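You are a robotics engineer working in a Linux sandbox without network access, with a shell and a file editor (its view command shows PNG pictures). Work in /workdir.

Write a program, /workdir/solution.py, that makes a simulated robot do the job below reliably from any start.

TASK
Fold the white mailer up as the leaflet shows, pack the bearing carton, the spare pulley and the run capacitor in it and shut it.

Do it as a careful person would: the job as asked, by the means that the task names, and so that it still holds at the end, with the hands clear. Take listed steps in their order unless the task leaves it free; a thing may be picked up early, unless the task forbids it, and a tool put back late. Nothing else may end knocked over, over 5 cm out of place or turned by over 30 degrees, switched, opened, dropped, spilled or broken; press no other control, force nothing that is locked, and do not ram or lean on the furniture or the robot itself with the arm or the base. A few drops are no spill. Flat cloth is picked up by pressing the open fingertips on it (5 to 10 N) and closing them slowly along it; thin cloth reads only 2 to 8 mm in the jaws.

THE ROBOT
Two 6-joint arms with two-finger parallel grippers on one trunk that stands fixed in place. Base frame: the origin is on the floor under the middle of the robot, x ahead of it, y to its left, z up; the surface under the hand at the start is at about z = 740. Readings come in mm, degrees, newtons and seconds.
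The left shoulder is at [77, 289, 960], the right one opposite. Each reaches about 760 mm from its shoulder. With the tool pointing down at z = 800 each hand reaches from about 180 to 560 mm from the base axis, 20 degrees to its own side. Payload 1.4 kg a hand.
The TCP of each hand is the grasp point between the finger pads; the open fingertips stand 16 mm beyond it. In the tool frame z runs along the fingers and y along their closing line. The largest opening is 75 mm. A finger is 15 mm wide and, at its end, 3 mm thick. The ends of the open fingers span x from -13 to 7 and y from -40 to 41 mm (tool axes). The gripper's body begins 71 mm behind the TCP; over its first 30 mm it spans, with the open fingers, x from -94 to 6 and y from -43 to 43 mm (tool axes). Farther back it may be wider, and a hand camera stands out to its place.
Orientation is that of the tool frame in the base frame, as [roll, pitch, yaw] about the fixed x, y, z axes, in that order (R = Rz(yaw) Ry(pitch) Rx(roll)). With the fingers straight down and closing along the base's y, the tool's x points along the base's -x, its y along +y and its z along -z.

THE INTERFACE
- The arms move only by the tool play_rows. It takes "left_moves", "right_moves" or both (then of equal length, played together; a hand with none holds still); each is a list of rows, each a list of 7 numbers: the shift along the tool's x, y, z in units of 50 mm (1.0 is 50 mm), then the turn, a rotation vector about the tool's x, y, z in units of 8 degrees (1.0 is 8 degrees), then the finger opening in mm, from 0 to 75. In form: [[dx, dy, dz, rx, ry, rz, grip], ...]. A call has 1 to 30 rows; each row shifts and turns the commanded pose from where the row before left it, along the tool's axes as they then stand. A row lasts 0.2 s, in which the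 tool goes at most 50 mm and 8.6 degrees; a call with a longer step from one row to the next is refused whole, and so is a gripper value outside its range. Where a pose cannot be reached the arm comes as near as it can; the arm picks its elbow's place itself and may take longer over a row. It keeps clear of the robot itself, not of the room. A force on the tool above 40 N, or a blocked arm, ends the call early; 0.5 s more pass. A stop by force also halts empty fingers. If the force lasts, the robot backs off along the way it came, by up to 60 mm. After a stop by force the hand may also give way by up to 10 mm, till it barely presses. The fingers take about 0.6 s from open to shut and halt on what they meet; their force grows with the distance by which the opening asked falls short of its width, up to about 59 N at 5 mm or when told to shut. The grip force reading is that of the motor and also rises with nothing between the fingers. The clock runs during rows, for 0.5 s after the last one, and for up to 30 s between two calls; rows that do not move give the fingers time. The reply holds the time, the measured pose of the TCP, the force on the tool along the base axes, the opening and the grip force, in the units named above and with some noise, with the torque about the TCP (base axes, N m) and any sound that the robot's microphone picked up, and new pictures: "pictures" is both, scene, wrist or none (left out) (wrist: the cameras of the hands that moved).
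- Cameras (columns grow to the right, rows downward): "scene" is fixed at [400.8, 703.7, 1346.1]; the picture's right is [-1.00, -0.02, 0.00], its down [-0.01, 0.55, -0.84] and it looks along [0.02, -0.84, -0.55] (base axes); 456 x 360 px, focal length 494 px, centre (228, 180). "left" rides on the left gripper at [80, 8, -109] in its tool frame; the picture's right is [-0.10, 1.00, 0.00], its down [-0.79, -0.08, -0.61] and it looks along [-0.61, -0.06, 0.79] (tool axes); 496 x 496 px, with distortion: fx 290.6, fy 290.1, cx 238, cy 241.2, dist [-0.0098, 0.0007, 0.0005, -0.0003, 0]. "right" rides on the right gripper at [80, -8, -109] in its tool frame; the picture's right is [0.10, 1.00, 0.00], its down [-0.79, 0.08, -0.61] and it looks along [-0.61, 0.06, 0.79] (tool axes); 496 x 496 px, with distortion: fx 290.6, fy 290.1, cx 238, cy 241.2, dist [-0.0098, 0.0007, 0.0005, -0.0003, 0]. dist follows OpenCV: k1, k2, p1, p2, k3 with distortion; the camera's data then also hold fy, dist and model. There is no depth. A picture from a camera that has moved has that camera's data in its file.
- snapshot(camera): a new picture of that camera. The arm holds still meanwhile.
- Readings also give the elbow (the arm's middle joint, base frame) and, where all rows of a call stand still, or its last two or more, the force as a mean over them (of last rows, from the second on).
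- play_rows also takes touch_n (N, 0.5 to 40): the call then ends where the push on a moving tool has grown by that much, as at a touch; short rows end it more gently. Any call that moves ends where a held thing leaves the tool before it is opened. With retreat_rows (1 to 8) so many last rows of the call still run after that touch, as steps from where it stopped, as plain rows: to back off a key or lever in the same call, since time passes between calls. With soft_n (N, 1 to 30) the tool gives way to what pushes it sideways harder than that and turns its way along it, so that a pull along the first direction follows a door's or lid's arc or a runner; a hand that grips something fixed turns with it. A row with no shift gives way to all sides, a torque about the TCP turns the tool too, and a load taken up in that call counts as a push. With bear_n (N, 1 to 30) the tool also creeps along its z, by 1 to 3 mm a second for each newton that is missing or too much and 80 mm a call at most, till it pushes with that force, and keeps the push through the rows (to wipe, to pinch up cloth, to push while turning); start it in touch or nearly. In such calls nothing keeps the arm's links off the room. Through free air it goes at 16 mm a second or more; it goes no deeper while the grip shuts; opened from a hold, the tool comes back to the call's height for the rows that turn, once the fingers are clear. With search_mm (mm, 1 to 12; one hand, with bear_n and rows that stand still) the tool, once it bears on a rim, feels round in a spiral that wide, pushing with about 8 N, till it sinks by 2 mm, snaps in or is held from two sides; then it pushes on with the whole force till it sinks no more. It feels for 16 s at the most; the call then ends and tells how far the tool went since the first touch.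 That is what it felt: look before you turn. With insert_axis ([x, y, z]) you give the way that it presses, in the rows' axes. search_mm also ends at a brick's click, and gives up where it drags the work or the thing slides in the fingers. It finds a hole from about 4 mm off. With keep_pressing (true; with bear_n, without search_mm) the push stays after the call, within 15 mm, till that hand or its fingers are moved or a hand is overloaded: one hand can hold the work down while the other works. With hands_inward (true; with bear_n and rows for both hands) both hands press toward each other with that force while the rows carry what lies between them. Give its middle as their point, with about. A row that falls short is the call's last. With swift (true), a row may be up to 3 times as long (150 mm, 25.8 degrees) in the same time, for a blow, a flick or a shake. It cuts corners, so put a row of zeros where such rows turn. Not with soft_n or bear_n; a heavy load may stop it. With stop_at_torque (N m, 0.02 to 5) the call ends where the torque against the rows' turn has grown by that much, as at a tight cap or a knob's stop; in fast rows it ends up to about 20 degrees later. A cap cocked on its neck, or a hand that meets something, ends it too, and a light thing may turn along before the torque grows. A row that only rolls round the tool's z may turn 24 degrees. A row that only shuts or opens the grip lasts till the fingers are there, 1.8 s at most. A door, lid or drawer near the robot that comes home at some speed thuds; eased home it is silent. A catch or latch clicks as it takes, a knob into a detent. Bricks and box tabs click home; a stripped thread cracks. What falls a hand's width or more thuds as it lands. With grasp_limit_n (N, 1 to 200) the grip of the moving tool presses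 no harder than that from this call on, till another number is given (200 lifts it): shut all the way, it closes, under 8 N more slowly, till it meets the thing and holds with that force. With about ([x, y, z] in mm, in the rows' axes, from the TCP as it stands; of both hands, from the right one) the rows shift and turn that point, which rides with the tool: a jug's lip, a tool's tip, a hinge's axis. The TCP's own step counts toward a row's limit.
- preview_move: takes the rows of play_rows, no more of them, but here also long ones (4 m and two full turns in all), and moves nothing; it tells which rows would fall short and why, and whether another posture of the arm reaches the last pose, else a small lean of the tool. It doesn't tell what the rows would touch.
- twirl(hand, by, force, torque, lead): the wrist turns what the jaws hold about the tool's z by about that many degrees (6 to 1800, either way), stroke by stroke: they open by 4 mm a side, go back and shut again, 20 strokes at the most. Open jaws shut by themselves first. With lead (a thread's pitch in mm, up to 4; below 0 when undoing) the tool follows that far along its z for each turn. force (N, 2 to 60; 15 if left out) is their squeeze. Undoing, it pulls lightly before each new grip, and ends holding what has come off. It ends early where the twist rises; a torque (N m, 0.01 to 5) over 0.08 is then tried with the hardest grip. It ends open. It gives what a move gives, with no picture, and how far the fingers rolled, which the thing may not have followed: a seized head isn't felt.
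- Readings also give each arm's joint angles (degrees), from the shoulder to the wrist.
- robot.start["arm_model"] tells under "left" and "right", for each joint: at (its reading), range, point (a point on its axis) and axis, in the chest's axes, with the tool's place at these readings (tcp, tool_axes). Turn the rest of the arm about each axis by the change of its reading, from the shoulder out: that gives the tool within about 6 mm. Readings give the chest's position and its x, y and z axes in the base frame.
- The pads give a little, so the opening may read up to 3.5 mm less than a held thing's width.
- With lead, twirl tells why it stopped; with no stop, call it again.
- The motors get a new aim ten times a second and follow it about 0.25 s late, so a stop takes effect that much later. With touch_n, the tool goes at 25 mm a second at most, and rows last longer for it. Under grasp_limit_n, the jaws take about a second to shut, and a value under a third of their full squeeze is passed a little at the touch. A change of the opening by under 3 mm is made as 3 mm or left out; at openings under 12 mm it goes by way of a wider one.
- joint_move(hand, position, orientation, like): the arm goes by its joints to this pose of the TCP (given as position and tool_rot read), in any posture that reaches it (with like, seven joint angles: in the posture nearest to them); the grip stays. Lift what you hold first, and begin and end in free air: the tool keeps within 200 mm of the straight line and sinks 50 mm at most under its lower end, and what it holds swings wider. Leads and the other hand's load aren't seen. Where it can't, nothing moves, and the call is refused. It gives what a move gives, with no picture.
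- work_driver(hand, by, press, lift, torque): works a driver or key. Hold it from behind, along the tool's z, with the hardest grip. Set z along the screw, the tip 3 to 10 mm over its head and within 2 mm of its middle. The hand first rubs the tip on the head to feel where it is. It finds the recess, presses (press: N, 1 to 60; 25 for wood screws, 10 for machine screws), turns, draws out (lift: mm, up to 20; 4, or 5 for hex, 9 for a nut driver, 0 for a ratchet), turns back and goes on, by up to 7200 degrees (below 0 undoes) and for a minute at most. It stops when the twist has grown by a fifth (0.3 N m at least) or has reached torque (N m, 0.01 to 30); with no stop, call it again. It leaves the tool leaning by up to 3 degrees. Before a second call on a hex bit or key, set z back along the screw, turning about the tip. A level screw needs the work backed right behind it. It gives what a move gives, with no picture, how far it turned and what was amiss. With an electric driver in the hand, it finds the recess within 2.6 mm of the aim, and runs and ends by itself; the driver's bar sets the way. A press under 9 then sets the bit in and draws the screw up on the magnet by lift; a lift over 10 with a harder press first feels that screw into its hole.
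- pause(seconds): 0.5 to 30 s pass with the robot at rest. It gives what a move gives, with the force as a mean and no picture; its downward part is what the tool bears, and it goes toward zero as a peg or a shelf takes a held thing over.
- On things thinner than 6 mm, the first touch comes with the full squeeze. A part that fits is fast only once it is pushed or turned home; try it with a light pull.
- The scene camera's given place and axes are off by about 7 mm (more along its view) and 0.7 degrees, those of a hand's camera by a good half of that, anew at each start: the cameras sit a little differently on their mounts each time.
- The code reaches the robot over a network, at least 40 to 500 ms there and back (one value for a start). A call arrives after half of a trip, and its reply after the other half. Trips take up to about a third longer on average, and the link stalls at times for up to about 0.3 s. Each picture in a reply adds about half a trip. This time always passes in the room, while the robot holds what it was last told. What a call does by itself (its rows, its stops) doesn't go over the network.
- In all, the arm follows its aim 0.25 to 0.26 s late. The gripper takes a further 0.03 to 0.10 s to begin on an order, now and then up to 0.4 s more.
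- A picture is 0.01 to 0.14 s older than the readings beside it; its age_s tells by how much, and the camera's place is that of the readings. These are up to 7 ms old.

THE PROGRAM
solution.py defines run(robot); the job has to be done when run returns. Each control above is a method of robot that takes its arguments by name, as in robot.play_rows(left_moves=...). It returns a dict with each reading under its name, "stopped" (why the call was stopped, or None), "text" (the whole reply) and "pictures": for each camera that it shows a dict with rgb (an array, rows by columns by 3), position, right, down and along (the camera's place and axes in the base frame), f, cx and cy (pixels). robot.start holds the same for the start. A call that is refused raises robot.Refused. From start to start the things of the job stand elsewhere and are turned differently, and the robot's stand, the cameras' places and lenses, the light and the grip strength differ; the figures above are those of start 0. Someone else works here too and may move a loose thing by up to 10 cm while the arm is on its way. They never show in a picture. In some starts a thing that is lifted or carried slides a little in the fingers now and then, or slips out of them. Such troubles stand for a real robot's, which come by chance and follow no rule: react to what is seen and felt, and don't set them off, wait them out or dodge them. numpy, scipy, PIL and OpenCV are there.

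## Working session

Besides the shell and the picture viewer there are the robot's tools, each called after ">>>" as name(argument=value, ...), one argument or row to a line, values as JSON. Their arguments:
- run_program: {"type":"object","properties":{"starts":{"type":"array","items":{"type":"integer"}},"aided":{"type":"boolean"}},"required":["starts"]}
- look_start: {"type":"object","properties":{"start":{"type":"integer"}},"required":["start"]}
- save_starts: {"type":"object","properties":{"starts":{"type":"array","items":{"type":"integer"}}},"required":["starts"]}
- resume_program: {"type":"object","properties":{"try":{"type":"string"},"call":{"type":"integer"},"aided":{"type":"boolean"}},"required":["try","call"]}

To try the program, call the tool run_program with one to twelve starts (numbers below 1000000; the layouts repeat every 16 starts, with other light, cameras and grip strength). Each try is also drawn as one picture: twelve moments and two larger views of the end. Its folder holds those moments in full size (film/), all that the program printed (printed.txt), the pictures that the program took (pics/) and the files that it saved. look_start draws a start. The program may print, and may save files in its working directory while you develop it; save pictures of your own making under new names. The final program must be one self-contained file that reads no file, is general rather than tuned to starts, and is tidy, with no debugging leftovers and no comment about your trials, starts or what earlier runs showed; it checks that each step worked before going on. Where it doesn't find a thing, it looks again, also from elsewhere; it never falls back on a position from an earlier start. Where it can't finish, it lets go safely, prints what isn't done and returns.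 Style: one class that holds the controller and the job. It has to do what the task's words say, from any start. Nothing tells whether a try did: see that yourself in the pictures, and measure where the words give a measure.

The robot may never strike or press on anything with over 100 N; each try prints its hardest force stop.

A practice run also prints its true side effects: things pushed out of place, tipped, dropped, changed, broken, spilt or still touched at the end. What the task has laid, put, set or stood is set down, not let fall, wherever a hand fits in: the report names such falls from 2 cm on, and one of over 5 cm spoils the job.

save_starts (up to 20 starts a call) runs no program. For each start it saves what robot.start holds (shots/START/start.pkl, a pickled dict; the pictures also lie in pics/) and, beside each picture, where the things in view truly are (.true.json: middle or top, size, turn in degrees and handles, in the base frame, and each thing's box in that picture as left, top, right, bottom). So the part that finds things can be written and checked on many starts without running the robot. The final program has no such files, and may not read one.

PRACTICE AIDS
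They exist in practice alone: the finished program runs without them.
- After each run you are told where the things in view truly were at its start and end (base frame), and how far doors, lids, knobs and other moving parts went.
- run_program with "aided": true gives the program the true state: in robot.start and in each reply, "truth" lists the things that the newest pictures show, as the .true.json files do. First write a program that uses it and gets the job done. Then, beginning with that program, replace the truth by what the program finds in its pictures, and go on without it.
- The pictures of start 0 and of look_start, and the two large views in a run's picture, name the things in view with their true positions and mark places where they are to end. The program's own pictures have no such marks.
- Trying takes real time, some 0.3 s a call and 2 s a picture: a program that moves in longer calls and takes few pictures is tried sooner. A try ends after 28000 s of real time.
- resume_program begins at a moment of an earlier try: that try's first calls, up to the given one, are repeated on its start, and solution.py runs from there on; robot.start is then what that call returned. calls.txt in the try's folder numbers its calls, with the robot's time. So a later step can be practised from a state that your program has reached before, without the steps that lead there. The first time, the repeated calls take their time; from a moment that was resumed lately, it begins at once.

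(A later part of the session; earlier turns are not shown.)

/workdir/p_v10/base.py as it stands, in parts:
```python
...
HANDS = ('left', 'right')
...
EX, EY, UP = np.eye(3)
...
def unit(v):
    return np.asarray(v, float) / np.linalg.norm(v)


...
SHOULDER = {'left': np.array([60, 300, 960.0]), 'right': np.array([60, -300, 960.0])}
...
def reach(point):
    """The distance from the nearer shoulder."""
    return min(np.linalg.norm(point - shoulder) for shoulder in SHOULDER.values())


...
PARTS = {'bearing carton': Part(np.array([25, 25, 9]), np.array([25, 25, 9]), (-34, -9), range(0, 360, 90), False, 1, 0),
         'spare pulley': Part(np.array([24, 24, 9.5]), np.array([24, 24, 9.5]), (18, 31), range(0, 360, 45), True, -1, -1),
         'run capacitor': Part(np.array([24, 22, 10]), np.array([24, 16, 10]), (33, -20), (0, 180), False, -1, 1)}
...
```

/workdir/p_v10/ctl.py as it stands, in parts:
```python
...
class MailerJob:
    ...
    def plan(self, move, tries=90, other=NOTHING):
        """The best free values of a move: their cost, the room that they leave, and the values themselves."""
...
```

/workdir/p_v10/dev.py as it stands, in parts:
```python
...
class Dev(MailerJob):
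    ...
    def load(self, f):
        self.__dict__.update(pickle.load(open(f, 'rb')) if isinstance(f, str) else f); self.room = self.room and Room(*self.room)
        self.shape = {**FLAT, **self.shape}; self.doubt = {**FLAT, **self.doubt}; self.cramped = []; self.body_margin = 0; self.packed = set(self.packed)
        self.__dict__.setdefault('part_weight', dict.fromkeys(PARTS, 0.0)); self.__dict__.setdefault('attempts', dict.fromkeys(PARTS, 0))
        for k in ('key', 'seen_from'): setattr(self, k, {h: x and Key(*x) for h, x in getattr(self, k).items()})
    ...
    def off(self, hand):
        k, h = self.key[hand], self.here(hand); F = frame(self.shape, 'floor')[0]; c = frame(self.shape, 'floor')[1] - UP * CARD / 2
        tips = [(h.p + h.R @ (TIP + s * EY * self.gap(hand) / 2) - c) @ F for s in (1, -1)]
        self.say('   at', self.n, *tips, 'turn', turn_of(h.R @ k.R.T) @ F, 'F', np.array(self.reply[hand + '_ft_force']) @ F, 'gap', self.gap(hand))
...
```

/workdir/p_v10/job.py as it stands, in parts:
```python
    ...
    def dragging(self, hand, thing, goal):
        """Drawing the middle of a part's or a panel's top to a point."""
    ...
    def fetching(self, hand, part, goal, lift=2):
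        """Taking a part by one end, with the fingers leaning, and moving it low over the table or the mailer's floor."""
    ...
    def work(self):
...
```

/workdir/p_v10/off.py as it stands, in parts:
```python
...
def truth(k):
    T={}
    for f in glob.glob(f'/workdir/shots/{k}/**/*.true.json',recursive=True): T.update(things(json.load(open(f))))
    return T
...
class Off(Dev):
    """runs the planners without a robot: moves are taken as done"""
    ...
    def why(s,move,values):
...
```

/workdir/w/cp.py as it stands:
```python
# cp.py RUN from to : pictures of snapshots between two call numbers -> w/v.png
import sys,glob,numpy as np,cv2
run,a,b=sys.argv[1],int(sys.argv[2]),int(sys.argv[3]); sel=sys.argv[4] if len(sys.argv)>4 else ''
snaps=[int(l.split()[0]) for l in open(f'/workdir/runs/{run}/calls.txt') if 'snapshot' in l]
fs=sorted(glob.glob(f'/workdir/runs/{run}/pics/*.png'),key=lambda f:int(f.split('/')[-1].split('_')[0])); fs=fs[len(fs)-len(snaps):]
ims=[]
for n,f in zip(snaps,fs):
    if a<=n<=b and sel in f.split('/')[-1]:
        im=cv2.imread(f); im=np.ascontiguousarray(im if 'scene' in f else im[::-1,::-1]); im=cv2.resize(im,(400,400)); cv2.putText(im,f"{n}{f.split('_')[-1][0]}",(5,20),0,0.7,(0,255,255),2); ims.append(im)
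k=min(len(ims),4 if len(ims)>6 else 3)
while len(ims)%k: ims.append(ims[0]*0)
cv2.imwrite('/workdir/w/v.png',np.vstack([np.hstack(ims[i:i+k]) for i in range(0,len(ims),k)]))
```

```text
truly, at the start (base frame, mm): white mailer middle [431.0, -81.0, 741.0], turned -56.0 degrees; bearing carton middle [383.0, 264.0, 749.0], turned 86.0 degrees; white mailer inside top [434.0, -78.0, 743.0], turned -56.0 degrees; spare pulley middle [598.0, 196.0, 749.0], turned -67.0 degrees; run capacitor middle [282.0, 175.0, 750.0], turned -97.0 degrees; white mailer left front ear middle [292.0, -34.0, 741.0], turned to -0.0 degrees (shut 90.0, open 0.0); white mailer front wall middle [356.0, -131.0, 741.0], turned to 0.0 degrees (shut 90.0, open 0.0); white mailer left outer wall middle [361.0, 23.0, 741.0], turned to -0.0 degrees (shut 90.0, open 0.0); white mailer left wall top middle [342.0, 52.0, 741.0], turned to 0.0 degrees (shut 90.0, open 0.0); white mailer left inner wall middle [323.0, 81.0, 741.0], turned to 0.0 degrees (shut 90.0, open 0.0); white mailer left back ear middle [440.0, 66.0, 741.0], turned to 0.0 degrees (shut 90.0, open 0.0); white mailer left lid wing middle [522.0, 107.0, 741.0], turned to 0.0 degrees (shut 90.0, open 0.0); white mailer right front ear middle [422.0, -227.0, 741.0], turned to -0.0 degrees (shut 90.0, open 0.0); white mailer back wall middle [506.0, -30.0, 741.0], turned to -0.0 degrees (shut 90.0, open 0.0); white mailer right outer wall middle [501.0, -184.0, 741.0], turned to -0.0 degrees (shut 90.0, open 0.0); white mailer right wall top middle [520.0, -213.0, 741.0], turned to 0.0 degrees (shut 90.0, open 0.0)
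truly, at the end (base frame, mm): white mailer middle [382.0, 160.0, 741.0], turned -81.0 degrees; white mailer left wall top middle [369.0, 249.0, 804.0], turned to 93.2 degrees (shut 90.0, open 0.0); white mailer left outer wall middle [368.0, 252.0, 773.0], turned to 89.6 degrees (shut 90.0, open 0.0); white mailer left lid wing middle [371.0, 240.0, 779.0], turned to 92.2 degrees (shut 90.0, open 0.0); white mailer left inner wall middle [369.0, 245.0, 773.0], turned to 86.1 degrees (shut 90.0, open 0.0); white mailer right wall top middle [396.0, 71.0, 805.0], turned to 90.2 degrees (shut 90.0, open 0.0); white mailer lid middle [382.0, 160.0, 802.0], turned to 91.1 degrees (shut 90.0, open 0.0); white mailer right outer wall middle [396.0, 67.0, 773.0], turned to 89.6 degrees (shut 90.0, open 0.0); white mailer right lid wing middle [395.0, 79.0, 779.0], turned to 90.0 degrees (shut 90.0, open 0.0); white mailer right inner wall middle [395.0, 75.0, 773.0], turned to 89.1 degrees (shut 90.0, open 0.0); white mailer front wall middle [323.0, 151.0, 773.0], turned to 89.2 degrees (shut 90.0, open 0.0); white mailer tuck flap middle [326.0, 152.0, 772.0], turned to 88.5 degrees (shut 90.0, open 0.0); white mailer back wall middle [440.0, 169.0, 773.0], turned to 91.2 degrees (shut 90.0, open 0.0)
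truly, parts that move: white mailer left front ear turns from 90 (shut) to 0 (open) degrees: -0 at the start, -23.6 to 157.9 on the way, 89.5 at the end; white mailer front wall turns from 90 (shut) to 0 (open) degrees: 0 at the start, 0 to 147.5 on the way, 89.2 at the end; white mailer left outer wall turns from 90 (shut) to 0 (open) degrees: -0 at the start, -0 to 90.4 on the way, 89.6 at the end; white mailer left wall top turns from 90 (shut) to 0 (open) degrees: 0 at the start, -0.1 to 99.2 on the way, 93.2 at the end; white mailer left inner wall turns from 90 (shut) to 0 (open) degrees: 0 at the start, 0 to 105.5 on the way, 86.1 at the end; white mailer left back ear turns from 90 (shut) to 0 (open) degrees: 0 at the start, 0 to 156.6 on the way, 89.5 at the end; white mailer left lid wing turns from 90 (shut) to 0 (open) degrees: 0 at the start, -0.7 to 172 on the way, 92.2 at the end; white mailer right front ear turns from 90 (shut) to 0 (open) degrees: -0 at the start, -23.6 to 146.3 on the way, 89.5 at the end
Trying again to raise the front wall: the front wall was not caught.
Trying again to tilt the back wall up: the right hand has no room.
The mailer is folded, packed and shut.

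start 89: the program ran to its end; ended at 3087 s after 784 calls; force stops 1, the hardest at 40 N; side effects: none; picture: runs/073_start89/film.png
truly, at the start (base frame, mm): white mailer middle [326.0, -196.0, 741.0], turned -162.0 degrees; bearing carton middle [663.0, -6.0, 749.0], turned -21.0 degrees; white mailer inside top [327.0, -199.0, 743.0], turned -162.0 degrees; spare pulley middle [735.0, -198.0, 749.0], turned 52.0 degrees; run capacitor middle [614.0, 66.0, 750.0], turned -118.0 degrees; white mailer back wall middle [353.0, -282.0, 741.0], turned to -0.0 degrees (shut 90.0, open 0.0); white mailer right back ear middle [242.0, -316.0, 741.0], turned to 0.0 degrees (shut 90.0, open 0.0); white mailer right outer wall middle [207.0, -234.0, 741.0], turned to -0.0 degrees (shut 90.0, open 0.0); white mailer lid middle [381.0, -366.0, 741.0], turned to -0.0 degrees (shut 90.0, open 0.0); white mailer front wall middle [298.0, -110.0, 741.0], turned to 0.0 degrees (shut 90.0, open 0.0); white mailer right lid wing middle [281.0, -399.0, 741.0], turned to 0.0 degrees (shut 90.0, open 0.0); white mailer right front ear middle [188.0, -146.0, 741.0], turned to -0.0 degrees (shut 90.0, open 0.0); white mailer left back ear middle [463.0, -245.0, 741.0], turned to 0.0 degrees (shut 90.0, open 0.0); white mailer left outer wall middle [444.0, -157.0, 741.0], turned to -0.0 degrees (shut 90.0, open 0.0); white mailer left lid wing middle [481.0, -335.0, 741.0], turned to 0.0 degrees (shut 90.0, open 0.0); white mailer left wall top middle [478.0, -147.0, 741.0], turned to 0.0 degrees (shut 90.0, open 0.0)
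truly, at the end (base frame, mm): white mailer middle [412.0, -93.0, 741.0], turned -93.0 degrees; bearing carton middle [403.0, -56.0, 752.0], turned 86.0 degrees; white mailer inside top [416.0, -93.0, 743.0], turned -93.0 degrees; spare pulley middle [500.0, -318.0, 749.0], turned 52.0 degrees; run capacitor middle [398.0, -124.0, 753.0], turned -89.0 degrees; white mailer right lid wing middle [462.0, -201.0, 863.0], turned to 1.2 degrees (shut 90.0, open 0.0); white mailer left lid wing middle [476.0, 9.0, 863.0], turned to 0.3 degrees (shut 90.0, open 0.0); white mailer tuck flap middle [467.0, -96.0, 947.0], turned to -0.0 degrees (shut 90.0, open 0.0); white mailer right wall top middle [407.0, -183.0, 804.0], turned to 91.9 degrees (shut 90.0, open 0.0); white mailer left wall top middle [418.0, -3.0, 805.0], turned to 89.4 degrees (shut 90.0, open 0.0); white mailer right outer wall middle [407.0, -186.0, 773.0], turned to 89.6 degrees (shut 90.0, open 0.0); white mailer right inner wall middle [407.0, -179.0, 773.0], turned to 87.4 degrees (shut 90.0, open 0.0); white mailer lid middle [469.0, -96.0, 862.0], turned to 1.2 degrees (shut 90.0, open 0.0); white mailer left outer wall middle [418.0, 0.0, 773.0], turned to 89.6 degrees (shut 90.0, open 0.0); white mailer left inner wall middle [418.0, -7.0, 774.0], turned to 89.9 degrees (shut 90.0, open 0.0); white mailer front wall middle [354.0, -89.0, 773.0], turned to 90.9 degrees (shut 90.0, open 0.0)
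truly, parts that move: white mailer back wall turns from 90 (shut) to 0 (open) degrees: -0 at the start, -0.2 to 91.2 on the way, 90.4 at the end; white mailer right back ear turns from 90 (shut) to 0 (open) degrees: 0 at the start, 0 to 157.3 on the way, 89.5 at the end; white mailer right outer wall turns from 90 (shut) to 0 (open) degrees: -0 at the start, -0 to 90.4 on the way, 89.6 at the end; white mailer lid turns from 90 (shut) to 0 (open) degrees: -0 at the start, -0.6 to 1.2 on the way, 1.2 at the end; white mailer front wall turns from 90 (shut) to 0 (open) degrees: 0 at the start, 0 to 149 on the way, 90.9 at the end; white mailer right lid wing turns from 90 (shut) to 0 (open) degrees: 0 at the start, 0 to 1.2 on the way, 1.2 at the end; white mailer right front ear turns from 90 (shut) to 0 (open) degrees: -0 at the start, -25.9 to 159.7 on the way, 89.5 at the end; white mailer left back ear turns from 90 (shut) to 0 (open) degrees: 0 at the start, 0 to 157.3 on the way, 89.5 at the end
Trying again to fold the left back ear: the right hand has no room.
Trying again to fold the left back ear: the right hand has no room.
Trying again to pack the parts: the right hand has no room.
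Trying again to pack the parts: the right hand has no room.
Trying again to pack the parts: the right hand has no room.
Trying again to pack the parts: the right hand has no room.
Trying again to pack the parts: the right hand has no room.
Trying again to pack the parts: the right hand has no room.
Trying again to pack the parts: the right hand has no room.
Trying again to pack the parts: the right hand has no room.
Trying again to pack the parts: the right hand has no room.
Trying again to pack the parts: the right hand has no room.
Trying again to pack the parts: the right hand has no room.
Trying again to pack the parts: the right hand has no room.
Trying again to pack the parts: the right hand has no room.
Trying again to pack the parts: the right hand has no room.
Trying again to pack the parts: the right hand has no room.
Trying again to pack the parts: the right hand has no room.
Trying again to pack the parts: the right hand has no room.
Trying again to pack the parts: the right hand has no room.
Trying again to pack the parts: the right hand has no room.
Trying again to pack the parts: the right hand has no room.
Trying again to pack the parts: the right hand has no room.
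Not done: could not pack the parts: the right hand has no room.  Packed so far: bearing carton, run capacitor; the mailer is not shut.

start 90: the program ran to its end; ended at 1608 s after 595 calls; force stops 1, the hardest at 40 N; side effects: none; picture: runs/073_start90/film.png
truly, at the start (base frame, mm): white mailer middle [327.0, -222.0, 741.0], turned -115.0 degrees; bearing carton middle [693.0, -223.0, 749.0], turned 23.0 degrees; white mailer inside top [331.0, -223.0, 743.0], turned -115.0 degrees; spare pulley middle [613.0, 88.0, 749.0], turned -124.0 degrees; run capacitor middle [584.0, -27.0, 750.0], turned -118.0 degrees; white mailer right outer wall middle [274.0, -335.0, 741.0], turned to -0.0 degrees (shut 90.0, open 0.0); white mailer front wall middle [245.0, -184.0, 741.0], turned to 0.0 degrees (shut 90.0, open 0.0); white mailer right front ear middle [197.0, -289.0, 741.0], turned to -0.0 degrees (shut 90.0, open 0.0); white mailer right wall top middle [259.0, -367.0, 741.0], turned to 0.0 degrees (shut 90.0, open 0.0); white mailer right back ear middle [359.0, -365.0, 741.0], turned to 0.0 degrees (shut 90.0, open 0.0); white mailer back wall middle [409.0, -260.0, 741.0], turned to -0.0 degrees (shut 90.0, open 0.0); white mailer right inner wall middle [245.0, -398.0, 741.0], turned to 0.0 degrees (shut 90.0, open 0.0); white mailer left outer wall middle [380.0, -108.0, 741.0], turned to -0.0 degrees (shut 90.0, open 0.0); white mailer left front ear middle [295.0, -79.0, 741.0], turned to -0.0 degrees (shut 90.0, open 0.0); white mailer right lid wing middle [446.0, -393.0, 741.0], turned to 0.0 degrees (shut 90.0, open 0.0); white mailer left back ear middle [457.0, -154.0, 741.0], turned to 0.0 degrees (shut 90.0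, open 0.0)
truly, at the end (base frame, mm): white mailer right wall top middle [373.0, -231.0, 804.0], turned to 92.4 degrees (shut 90.0, open 0.0); white mailer left wall top middle [406.0, -54.0, 804.0], turned to 91.6 degrees (shut 90.0, open 0.0); white mailer right outer wall middle [372.0, -234.0, 773.0], turned to 89.6 degrees (shut 90.0, open 0.0); white mailer right lid wing middle [375.0, -222.0, 779.0], turned to 93.7 degrees (shut 90.0, open 0.0); white mailer right inner wall middle [374.0, -227.0, 773.0], turned to 86.9 degrees (shut 90.0, open 0.0); white mailer left outer wall middle [407.0, -50.0, 773.0], turned to 89.6 degrees (shut 90.0, open 0.0); white mailer left lid wing middle [405.0, -62.0, 779.0], turned to 89.7 degrees (shut 90.0, open 0.0); white mailer left inner wall middle [405.0, -58.0, 773.0], turned to 87.7 degrees (shut 90.0, open 0.0); white mailer lid middle [390.0, -142.0, 802.0], turned to 91.0 degrees (shut 90.0, open 0.0); white mailer front wall middle [331.0, -132.0, 773.0], turned to 89.2 degrees (shut 90.0, open 0.0); white mailer tuck flap middle [334.0, -132.0, 772.0], turned to 88.6 degrees (shut 90.0, open 0.0); white mailer back wall middle [447.0, -153.0, 773.0], turned to 91.2 degrees (shut 90.0, open 0.0); leaflet middle [636.0, -481.0, 883.0], turned -137.0 degrees
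truly, parts that move: white mailer right outer wall turns from 90 (shut) to 0 (open) degrees: -0 at the start, -0 to 90.4 on the way, 89.6 at the end; white mailer front wall turns from 90 (shut) to 0 (open) degrees: 0 at the start, 0 to 148.8 on the way, 89.2 at the end; white mailer right front ear turns from 90 (shut) to 0 (open) degrees: -0 at the start, -26.8 to 159.9 on the way, 89.5 at the end; white mailer right wall top turns from 90 (shut) to 0 (open) degrees: 0 at the start, -0.1 to 98.2 on the way, 92.4 at the end; white mailer right back ear turns from 90 (shut) to 0 (open) degrees: 0 at the start, 0 to 156.6 on the way, 89.5 at the end; white mailer back wall turns from 90 (shut) to 0 (open) degrees: -0 at the start, -0.2 to 91.2 on the way, 91.2 at the end; white mailer right inner wall turns from 90 (shut) to 0 (open) degrees: 0 at the start, -0.1 to 108.7 on the way, 86.9 at the end; white mailer left outer wall turns from 90 (shut) to 0 (open) degrees: -0 at the start, -0 to 91.1 on the way, 89.6 at the end
The mailer is folded, packed and shut.

start 91: the program ran to its end; ended at 1618 s after 597 calls; force stops 2, the hardest at 40 N; side effects: none; picture: runs/073_start91/film.png
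truly, at the start (base frame, mm): white mailer middle [302.0, -190.0, 741.0], turned -124.0 degrees; bearing carton middle [586.0, -14.0, 749.0], turned -154.0 degrees; white mailer inside top [305.0, -192.0, 743.0], turned -124.0 degrees; spare pulley middle [628.0, -139.0, 749.0], turned -155.0 degrees; run capacitor middle [529.0, 109.0, 750.0], turned -173.0 degrees; white mailer back wall middle [377.0, -241.0, 741.0], turned to -0.0 degrees (shut 90.0, open 0.0); white mailer right back ear middle [311.0, -336.0, 741.0], turned to 0.0 degrees (shut 90.0, open 0.0); white mailer right outer wall middle [232.0, -294.0, 741.0], turned to -0.0 degrees (shut 90.0, open 0.0); white mailer lid middle [451.0, -290.0, 741.0], turned to -0.0 degrees (shut 90.0, open 0.0); white mailer right lid wing middle [392.0, -378.0, 741.0], turned to 0.0 degrees (shut 90.0, open 0.0); white mailer right wall top middle [213.0, -323.0, 741.0], turned to 0.0 degrees (shut 90.0, open 0.0); white mailer left back ear middle [441.0, -144.0, 741.0], turned to 0.0 degrees (shut 90.0, open 0.0); white mailer front wall middle [227.0, -140.0, 741.0], turned to 0.0 degrees (shut 90.0, open 0.0); white mailer right inner wall middle [193.0, -351.0, 741.0], turned to 0.0 degrees (shut 90.0, open 0.0); white mailer right front ear middle [163.0, -237.0, 741.0], turned to -0.0 degrees (shut 90.0, open 0.0); white mailer left outer wall middle [372.0, -87.0, 741.0], turned to -0.0 degrees (shut 90.0, open 0.0)
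truly, at the end (base frame, mm): white mailer middle [382.0, -172.0, 741.0], turned -102.0 degrees; white mailer right wall top middle [363.0, -260.0, 804.0], turned to 92.8 degrees (shut 90.0, open 0.0); white mailer left wall top middle [401.0, -83.0, 804.0], turned to 90.8 degrees (shut 90.0, open 0.0); white mailer right outer wall middle [362.0, -263.0, 773.0], turned to 89.6 degrees (shut 90.0, open 0.0); white mailer right lid wing middle [365.0, -250.0, 779.0], turned to 94.2 degrees (shut 90.0, open 0.0); white mailer right inner wall middle [364.0, -256.0, 773.0], turned to 86.6 degrees (shut 90.0, open 0.0); white mailer left outer wall middle [402.0, -80.0, 773.0], turned to 89.6 degrees (shut 90.0, open 0.0); white mailer left lid wing middle [400.0, -92.0, 779.0], turned to 90.3 degrees (shut 90.0, open 0.0); white mailer left inner wall middle [400.0, -87.0, 773.0], turned to 88.5 degrees (shut 90.0, open 0.0); white mailer lid middle [382.0, -172.0, 802.0], turned to 90.9 degrees (shut 90.0, open 0.0); white mailer front wall middle [324.0, -159.0, 773.0], turned to 89.2 degrees (shut 90.0, open 0.0); white mailer tuck flap middle [327.0, -160.0, 772.0], turned to 88.7 degrees (shut 90.0, open 0.0); white mailer back wall middle [439.0, -184.0, 773.0], turned to 91.2 degrees (shut 90.0, open 0.0); leaflet middle [608.0, -437.0, 883.0], turned -131.0 degrees
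truly, parts that move: white mailer back wall turns from 90 (shut) to 0 (open) degrees: -0 at the start, -0.1 to 91.2 on the way, 91.2 at the end; white mailer right back ear turns from 90 (shut) to 0 (open) degrees: 0 at the start, 0 to 157.8 on the way, 89.5 at the end; white mailer right outer wall turns from 90 (shut) to 0 (open) degrees: -0 at the start, -0 to 90.4 on the way, 89.6 at the end; white mailer lid turns from 90 (shut) to 0 (open) degrees: -0 at the start, -0.6 to 91.1 on the way, 90.9 at the end; white mailer right lid wing turns from 90 (shut) to 0 (open) degrees: 0 at the start, 0 to 172 on the way, 94.2 at the end; white mailer right wall top turns from 90 (shut) to 0 (open) degrees: 0 at the start, -0.1 to 99.6 on the way, 92.8 at the end; white mailer left back ear turns from 90 (shut) to 0 (open) degrees: 0 at the start, 0 to 159.8 on the way, 89.5 at the end; white mailer front wall turns from 90 (shut) to 0 (open) degrees: 0 at the start, 0 to 148.9 on the way, 89.2 at the end
Trying again to tilt the back wall up: the right hand has no room.
The mailer is folded, packed and shut.
```

```bash
cd /workdir
cp solution.py solution_v10.py; tail -60 runs/073_start89/calls.txt | cut -c1-140; ls -la --time-style=full-iso runs/073_start*/printed.txt | awk '{print $7,$9}'
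```

```text
725 2826.0 s play_rows
726 2826.2 s snapshot
727 2826.6 s snapshot
728 2849.3 s play_rows
729 2849.6 s snapshot
730 2849.9 s snapshot
731 2851.3 s play_rows
732 2853.6 s play_rows
733 2855.0 s play_rows
734 2856.1 s play_rows
735 2858.8 s play_rows
736 2861.9 s play_rows
737 2862.3 s snapshot
738 2862.6 s snapshot
739 2895.4 s play_rows
740 2895.7 s snapshot
741 2896.0 s snapshot
742 2921.2 s play_rows
743 2921.4 s snapshot
744 2921.7 s snapshot
745 2923.2 s play_rows
746 2925.5 s play_rows
747 2926.8 s play_rows
748 2927.8 s play_rows
749 2930.6 s play_rows
750 2934.7 s play_rows
751 2934.9 s snapshot
752 2935.3 s snapshot
753 2969.2 s play_rows
754 2969.4 s snapshot
755 2969.8 s snapshot
756 2993.4 s play_rows
757 2993.6 s snapshot
758 2993.9 s snapshot
759 2995.3 s play_rows
760 2997.7 s play_rows
761 2998.8 s play_rows
762 2999.9 s play_rows
763 3001.9 s play_rows
764 3005.0 s play_rows
765 3005.2 s snapshot
766 3005.6 s snapshot
767 3040.1 s play_rows
768 3043.6 s play_rows
769 3043.8 s snapshot
770 3044.2 s snapshot
771 3051.5 s play_rows
772 3053.6 s play_rows
773 3053.8 s snapshot
774 3061.5 s play_rows
775 3062.5 s play_rows
776 3064.8 s play_rows
777 3066.9 s play_rows
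778 3068.0 s play_rows
779 3074.7 s play_rows
780 3077.0 s play_rows
781 3080.4 s play_rows
782 3080.6 s snapshot
783 3081.0 s snapshot
784 3086.8 s play_rows
19:52:41.418968089 runs/073_start80/printed.txt
19:57:41.378979052 runs/073_start81/printed.txt
19:57:51.390979418 runs/073_start82/printed.txt
19:52:26.274967536 runs/073_start83/printed.txt
19:49:42.374961545 runs/073_start84/printed.txt
20:05:17.838995736 runs/073_start85/printed.txt
19:56:10.502975731 runs/073_start86/printed.txt
19:43:52.602948761 runs/073_start87/printed.txt
19:51:56.106966433 runs/073_start88/printed.txt
20:36:50.287064903 runs/073_start89/printed.txt
19:52:56.522968641 runs/073_start90/printed.txt
19:51:58.334966515 runs/073_start91/printed.txt
```

View /workdir/runs/073_start89/film.png

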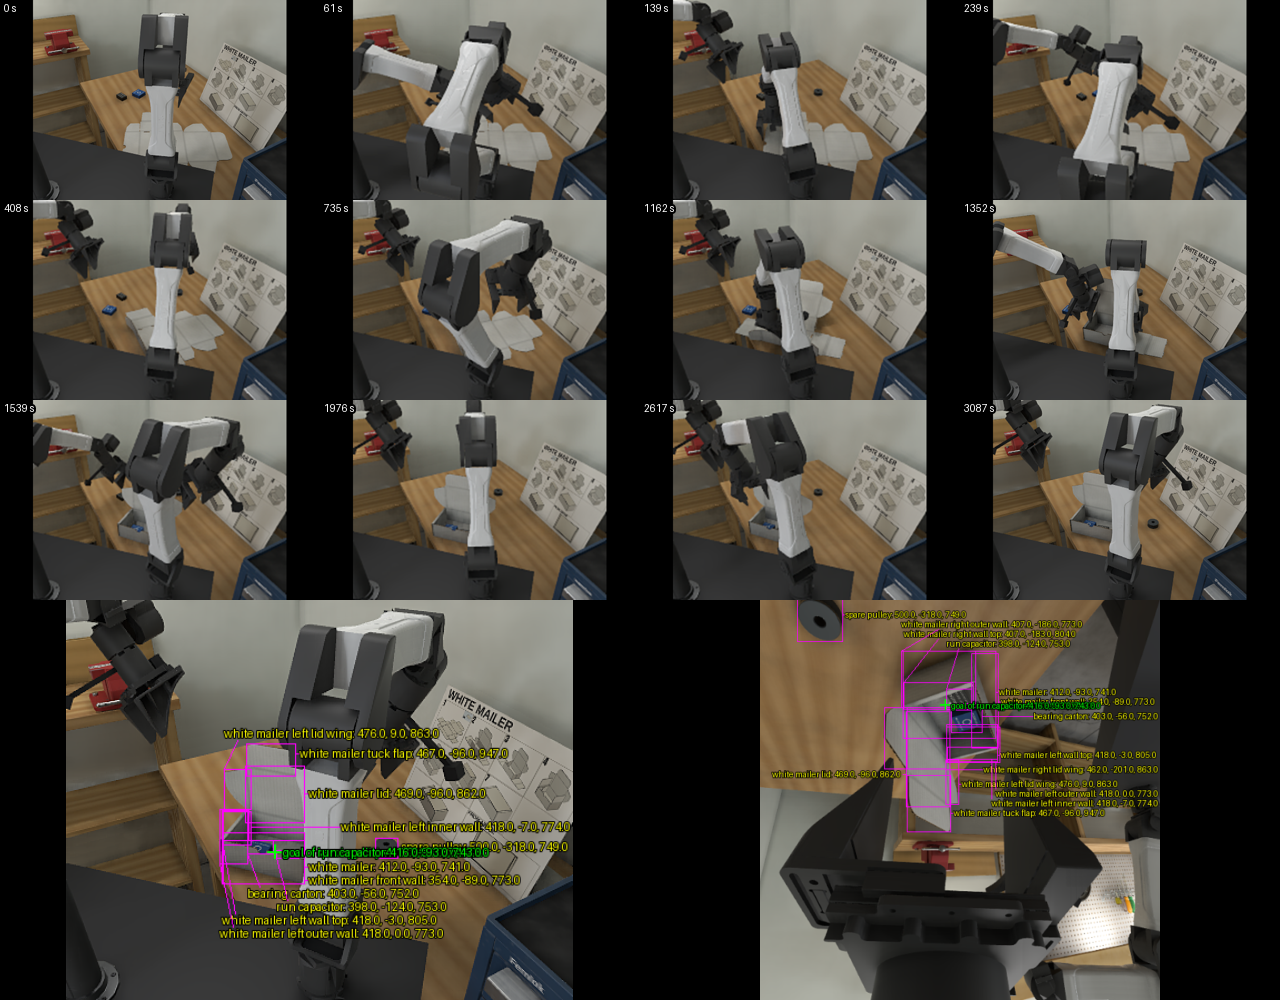

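```bash
cd /workdir; ls runs/073_start89/film | tr '\n' ' '; ls runs/073_start89/pics | grep scene | tail -5; cat runs/073_start89/pics/$(ls runs/073_start89/pics | grep scene.json | head -1) | tr -d ' \n' | cut -c1-400; echo; awk '{t=$2; if (t-p>20) print $1, p, t, $4; p=t}' runs/073_start89/calls.txt | tr '\n' ';' | cut -c1-2500; cat w/dryall.py
```

```text
00_0s.png 01_61s.png 02_139s.png 03_239s.png 04_408s.png 05_735s.png 06_1162s.png 07_1352s.png 08_1539s.png 09_1976s.png 10_2617s.png 11_3087s.png 427_scene.png
436_scene.json
436_scene.png
472_scene.json
472_scene.png
{"position":[-353.1,-416.7,1436.4],"right":[0.2792,-0.9602,0.0],"down":[-0.537,-0.1562,-0.829],"along":[0.796,0.2315,-0.5592],"f":449.2,"cx":228.0,"cy":180.0,"age_s":0.057}

123 332.1 366.7 play_rows;145 430.2 464.1 play_rows;157 482.4 516.7 play_rows;169 546.3 577.3 play_rows;177 598.4 629.5 play_rows;185 650.0 681.0 play_rows;191 698.2 735.0 play_rows;204 753.2 787.2 play_rows;215 811.8 843.0 play_rows;221 860.0 891.0 play_rows;480 1608.0 1635.5 play_rows;491 1648.2 1680.6 play_rows;494 1681.1 1705.1 play_rows;506 1718.4 1751.7 play_rows;509 1752.2 1780.2 play_rows;520 1792.5 1828.5 play_rows;523 1829.0 1855.5 play_rows;535 1869.7 1902.5 play_rows;538 1903.0 1928.0 play_rows;549 1941.1 1975.8 play_rows;559 1995.8 2019.6 play_rows;570 2033.0 2065.3 play_rows;573 2065.9 2089.3 play_rows;585 2103.1 2137.7 play_rows;588 2138.2 2162.4 play_rows;599 2174.8 2209.2 play_rows;602 2209.8 2233.0 play_rows;614 2247.2 2278.9 play_rows;617 2279.4 2303.3 play_rows;628 2315.4 2344.9 play_rows;631 2345.5 2367.1 play_rows;642 2380.3 2412.4 play_rows;645 2412.9 2435.1 play_rows;656 2447.5 2479.8 play_rows;659 2480.5 2504.5 play_rows;670 2516.8 2549.5 play_rows;673 2549.9 2573.6 play_rows;683 2585.8 2616.9 play_rows;686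 2617.4 2643.5 play_rows;697 2656.6 2688.7 play_rows;700 2689.3 2714.5 play_rows;710 2726.4 2757.4 play_rows;713 2758.0 2782.1 play_rows;725 2796.7 2826.0 play_rows;728 2826.6 2849.3 play_rows;739 2862.6 2895.4 play_rows;742 2896.0 2921.2 play_rows;753 2935.3 2969.2 play_rows;756 2969.8 2993.4 play_rows;767 3005.6 3040.1 play_rows;
exec(open('/workdir/p/off.py').read())
from multiprocessing import Pool
def one(k):
    c=Off(k,True,'r' in sys.argv[2:]); c0=Off(k,True,False); end='ok'
    try: c.work()
    except Stuck as e: end='STUCK '+str(e)
    except Exception: end=traceback.format_exc()[-400:]
    print(k,end,c.n,' '.join(c.notes),'|',' '.join(f'{n}{r}' for n,r in c.rooms if r<3),flush=True)
    return plan_view(c0,c.plans[:2],str(k),extra=c.arrows)
with Pool(2) as p: mosaic(p.map(one,eval(sys.argv[1]),1),4)
```

```bash
cd /workdir; python3 - <<'E'
import cv2,glob,numpy as np
ims=[]
for k in (80,81,82,83,84,85,86,87,88,90,91):
    im=cv2.imread(f'runs/073_start{k}/film.png')[600:]
    fs=sorted(glob.glob(f'runs/073_start{k}/film/*.png'))
    im=cv2.resize(cv2.imread(fs[-1]),(380,300)); cv2.putText(im,str(k),(5,20),0,0.7,(0,255,255),2); ims.append(im)
ims.append(ims[0]*0); print(fs)
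cv2.imwrite('w/v2.png',np.vstack([np.hstack(ims[i:i+4]) for i in range(0,12,4)]))
E
```

```text
['runs/073_start91/film/00_0s.png', 'runs/073_start91/film/01_63s.png', 'runs/073_start91/film/02_121s.png', 'runs/073_start91/film/03_184s.png', 'runs/073_start91/film/04_305s.png', 'runs/073_start91/film/05_490s.png', 'runs/073_start91/film/06_765s.png', 'runs/073_start91/film/07_909s.png', 'runs/073_start91/film/08_1039s.png', 'runs/073_start91/film/09_1234s.png', 'runs/073_start91/film/10_1367s.png', 'runs/073_start91/film/11_1618s.png']
```

View /workdir/w/v2.png

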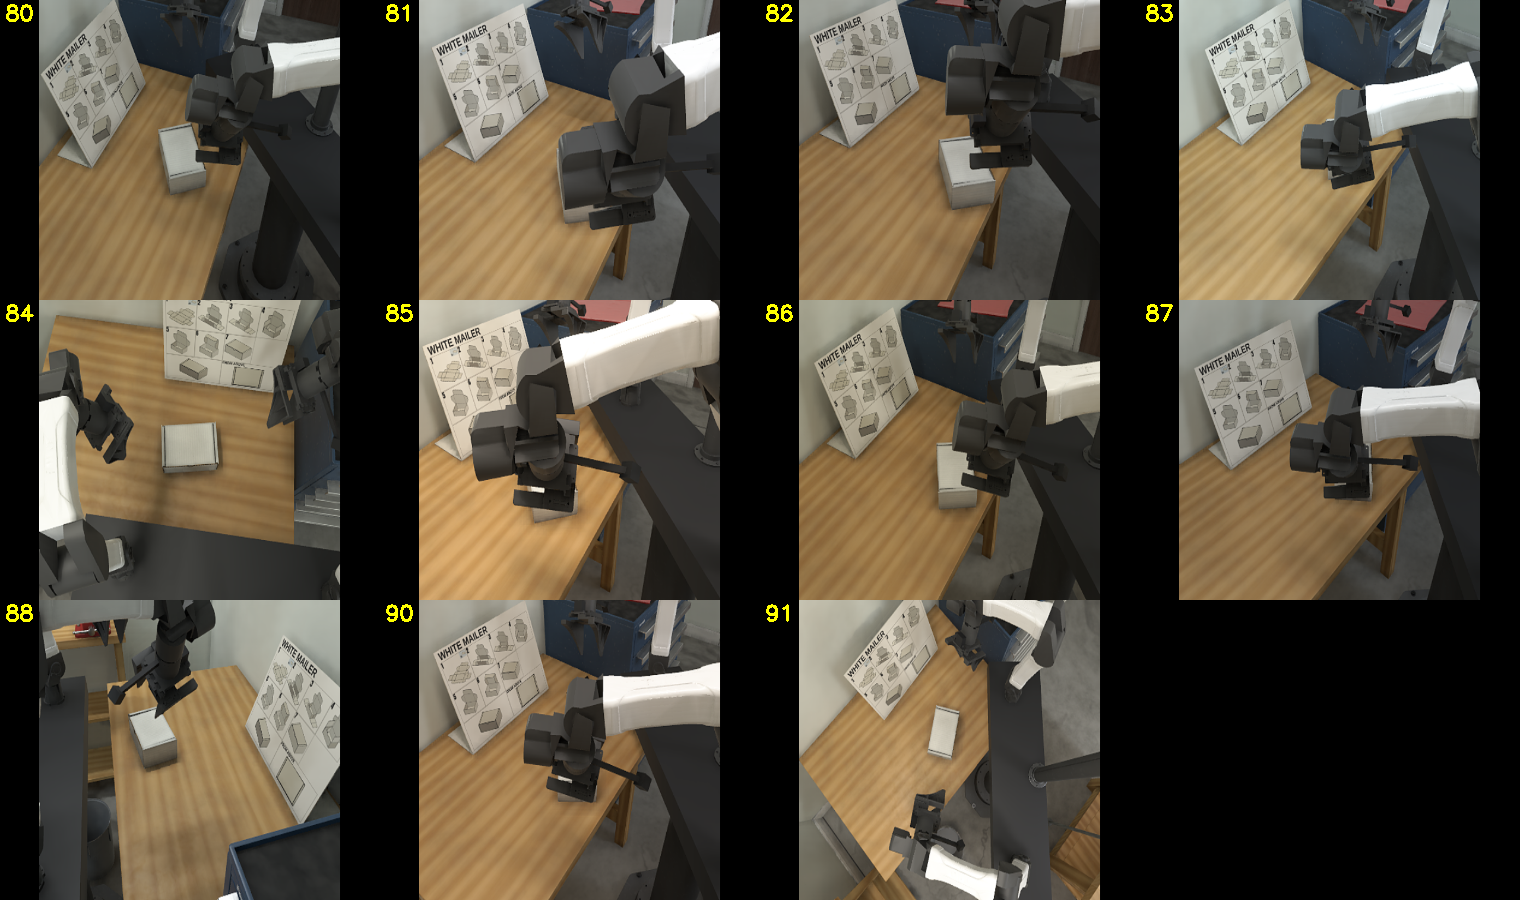

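```bash
cd /workdir; python3 - <<'E'
import cv2,json,glob,numpy as np
c=json.load(open('runs/073_start89/pics/436_scene.json'))
def back(u,v,z=755):
    d=np.array(c['along'])+np.array(c['right'])*(u-228)/c['f']+np.array(c['down'])*(v-180)/c['f']; p=np.array(c['position']); return (p+d*(z-p[2])/d[2]).round()
ims=[]
for f in sorted(glob.glob('runs/073_start89/film/*.png'))[2:]:
    im=cv2.imread(f); ims.append(im[90:290,60:360])
cv2.imwrite('w/v.png',cv2.resize(np.vstack([np.hstack(ims[i:i+5]) for i in (0,5)]),None,fx=1,fy=1))
print(back(287,221),back(260,165),back(261,165))
E
```

```text
[ 488. -319.  755.] [ 716. -201.  755.] [ 717. -204.  755.]
```

```bash
cd /workdir; cat > w/t41.py <<'E'
exec(open('/workdir/p/off.py').read())
k=int(sys.argv[1]); c=Off(k,False,False)
print(c.room[2:], {n:(b[0].round(),round(reach(b[0]))) for n,b in c.blocks.items()})
try: c.work()
except Stuck as e: print('STUCK',e)
print(c.notes)
E
time python3 w/t41.py 9 | cut -c1-200 | head -40; python3 - <<'E'
import sys
sys.argv=['']
exec(open('/workdir/p/off.py').read())
for k in range(16):
    T=truth(k); print(k,[round(reach(np.array(T[p]['centre']))) for p in PARTS],end='; ')
E
```

```text
(np.float64(-622.5), np.float64(312.5), np.float64(-142.5), np.float64(347.5), np.float64(-212.5)) {'leaflet': (array([ 592., -565.,  890.]), 598), 'beside': (array([  43., -804.,  730.]), 554), 'bear
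== 2 raise the front wall (0s)
  plan r pinching [ 0.  13.9] (1, -1) [35.  0. 48.]
== 12 raise the front wall (1s)
  plan r overbending [40.2  5.6] -1 [-41.4   5.6  25.   34.1]
== 23 fold the left back ear (4s)
  DRAG 23 bearing carton [663.  -6.] [619. -25.]
  plan l fetching [4.8 6.9] 90 [48.9  5.8  4. ]
  DRAG 34 bearing carton [619. -25.] [488.  79.]
  plan r dragging [8.7 6.6] 1 [49.3 31.  22. ]
  DRAG 43 spare pulley [ 735. -198.] [ 650. -193.]
  plan r fetching [12.2  5.7] 45 [49.8  1.1  2.1]
  SLIDE 53 [ 364. -180. -140.]
  plan l sliding [0.  9.4] 1 [0. 0.]
  plan r pinching [ 0.  18.7] (1, 1) [85.  0. 48.]
== 75 fold the left back ear (10s)
  plan r pinching [ 0.  18.7] (1, 1) [85.  0. 48.]
== 81 fold the right back ear (11s)
  plan r pinching [12.9  6.1] (-1, 1) [ 85.6 -11.3  41.1]
== 91 fold the right back ear (12s)
  plan r pinching [12.8  6.1] (-1, 1) [ 85.6 -11.1  41.1]
== 97 tilt the back wall up (13s)
  plan r lifting [16.2  6.5] 1 [34.1 90.  80.3]
== 106 tilt the back wall up (16s)
  plan r lifting [10.5  5.8] 1 [47.2 90.  92.2]
== 115 make the first side wall (18s)
  SLIDE 115 [ 388. -180.  -96.]
  plan r sliding [ 0.  22.6] -1 [0. 0.]
  plan r holding_front [ 0.7 21.4] -1 [49.4 19.2]
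  plan l sweeping [ 2.5 15.8] 1 [-92.   36.   -0.7]
== 142 make the first side wall (21s)
  plan l holding_front [ 0.3 15. ] 1 [53.7 25. ]
  plan r sweeping [4.1 9.7] -1 [-91.7  28.5 -14.7]
== 160 make the first side wall (23s)
  plan r lifting [ 5.  11.7] 1 [46.3 85.2 90. ]
  plan l rolling [18.1 12. ] 1 [25.3 51.4 42.8 38. ]
== 193 make the second side wall (28s)
  plan l holding_side [ 0.  14.5] -1 [-5. 25.]
  plan r rolling [3.6 9.6] -1 [ 4.6 49.4 31.8 33.4]
== 228 pack the parts (30s)
0 [528, 598, 634]; 1 [614, 550, 691]; 2 [537, 656, 629]; 3 [585, 696, 521]; 4 [417, 429, 518]; 5 [586, 590, 610]; 6 [639, 651, 555]; 7 [740, 707, 578]; 8 [387, 587, 330]; 9 [703, 715, 637]; 10 [672, 629, 627]; 11 [635, 627, 548]; 12 [383, 429, 339]; 13 [541, 658, 581]; 14 [538, 698, 618]; 15 [511, 490, 364]; 
real	0m45.186s
user	0m47.237s
sys	0m0.944s
```

```bash
cd /workdir; python3 w/cp.py 073_start89 725 741
```

```text
(no output)
```

View /workdir/w/v.png

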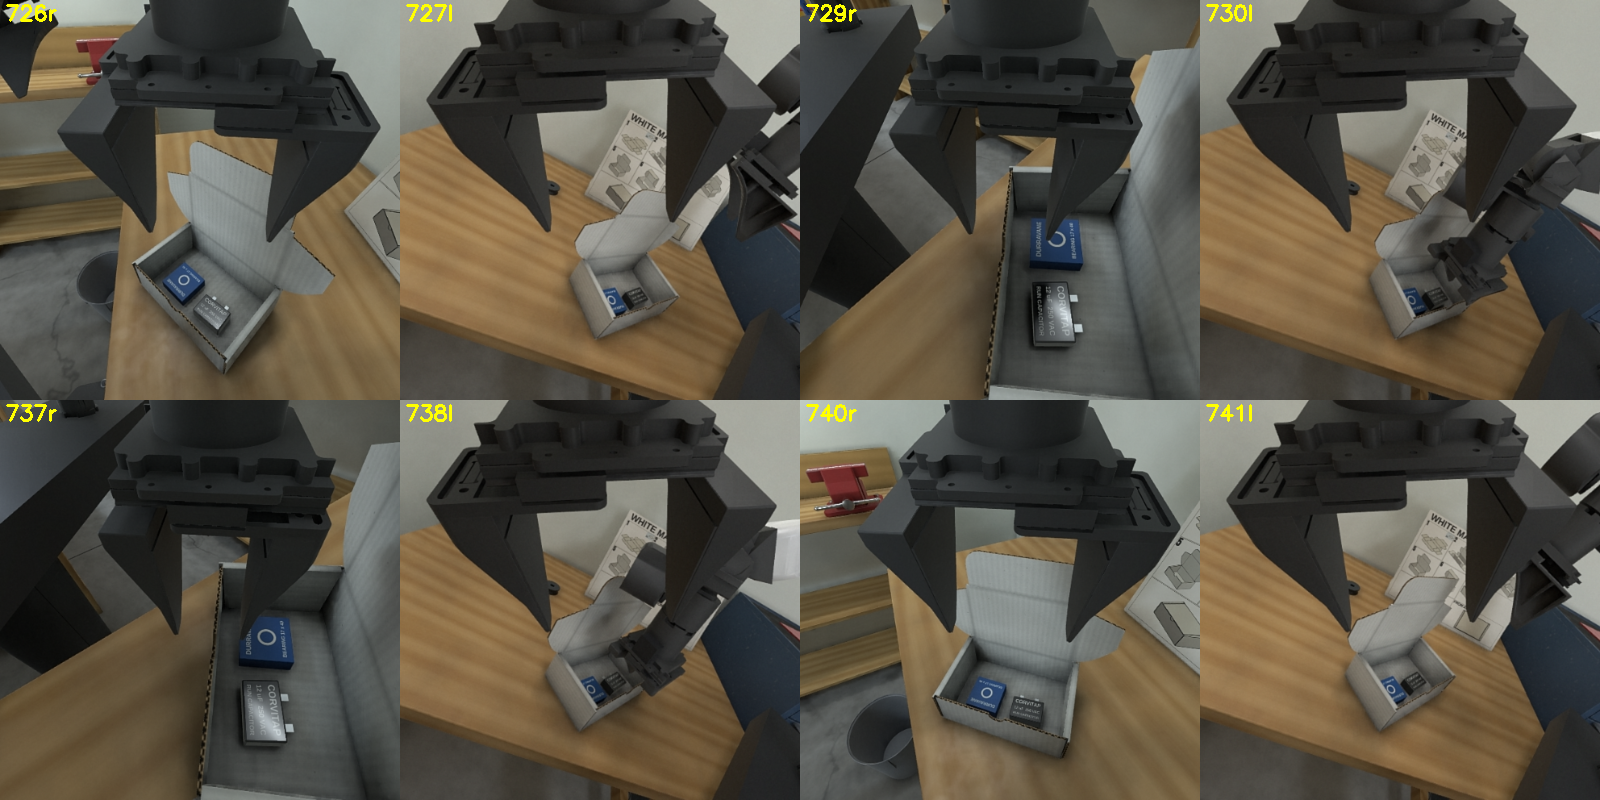

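```bash
cd /workdir; cat > w/t42.py <<'E'
exec(open('/workdir/p/off.py').read())
k=int(sys.argv[1]); part=sys.argv[2]; c=Off(k,False,False)
for n in PARTS:
    if n!=part: del c.blocks[n]
b=c.blocks[part]; h=min(HANDS,key=lambda h:np.linalg.norm(b[0]-SHOULDER[h])); d=unit((b[0]-SHOULDER[h])*(1,1,0))
for extra in eval(sys.argv[3]):
    p=b[0]+d*extra; c.blocks[part]=p,*b[1:]
    for pull in (60,):
        for name,m in (('fetch',c.fetching(h,part,p-d*pull)),('drag',c.dragging(h,part,p-d*pull+UP*9))):
            best=c.plan(m,150); print(extra,round(reach(p)),pull,name,np.array(best[:2]),np.array(best[2]))
            if name=='fetch': c.why(m,best[2])
E
python3 w/t42.py 9 "spare pulley" "(0,10,20,30)" | cut -c1-150
```

```text
0 714 60 fetch [12.5  5.4] [45.  49.7 -0.   1.9]
0 714 60 drag [9200.4  -19.2] [  1. -55.  31.  31.]
10 724 60 fetch [59.6  3.4] [45.  50.5  1.4  5.1]
10 724 60 drag [15014.9   -24.1] [ 1. 55. 31. 31.]
20 734 60 fetch [156.4   1.6] [45.  52.   1.4  7. ]
     [  9.  83. -57.  11.  -0.   0.] room 2 {'table': 4}
     [  9.  82. -57.  11.  -0.   0.] room 2 {'table': 6}
20 734 60 drag [22674.4   -29.1] [  1. -55.  31.  31.]
30 743 60 fetch [954.8  -4.1] [45.  52.   1.6  5.5]
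     [  9.  73. -55.  19.  -0.   0.] room 2 {}
     [  9.  92. -75.  21.  -0.   0.] room -4 {'table': 4}
     [  9.  92. -75.  22.  -0.   0.] room -4 {'table': 6}
30 743 60 drag [32823.6   -34.1] [  1. -55.  31.  31.]
```

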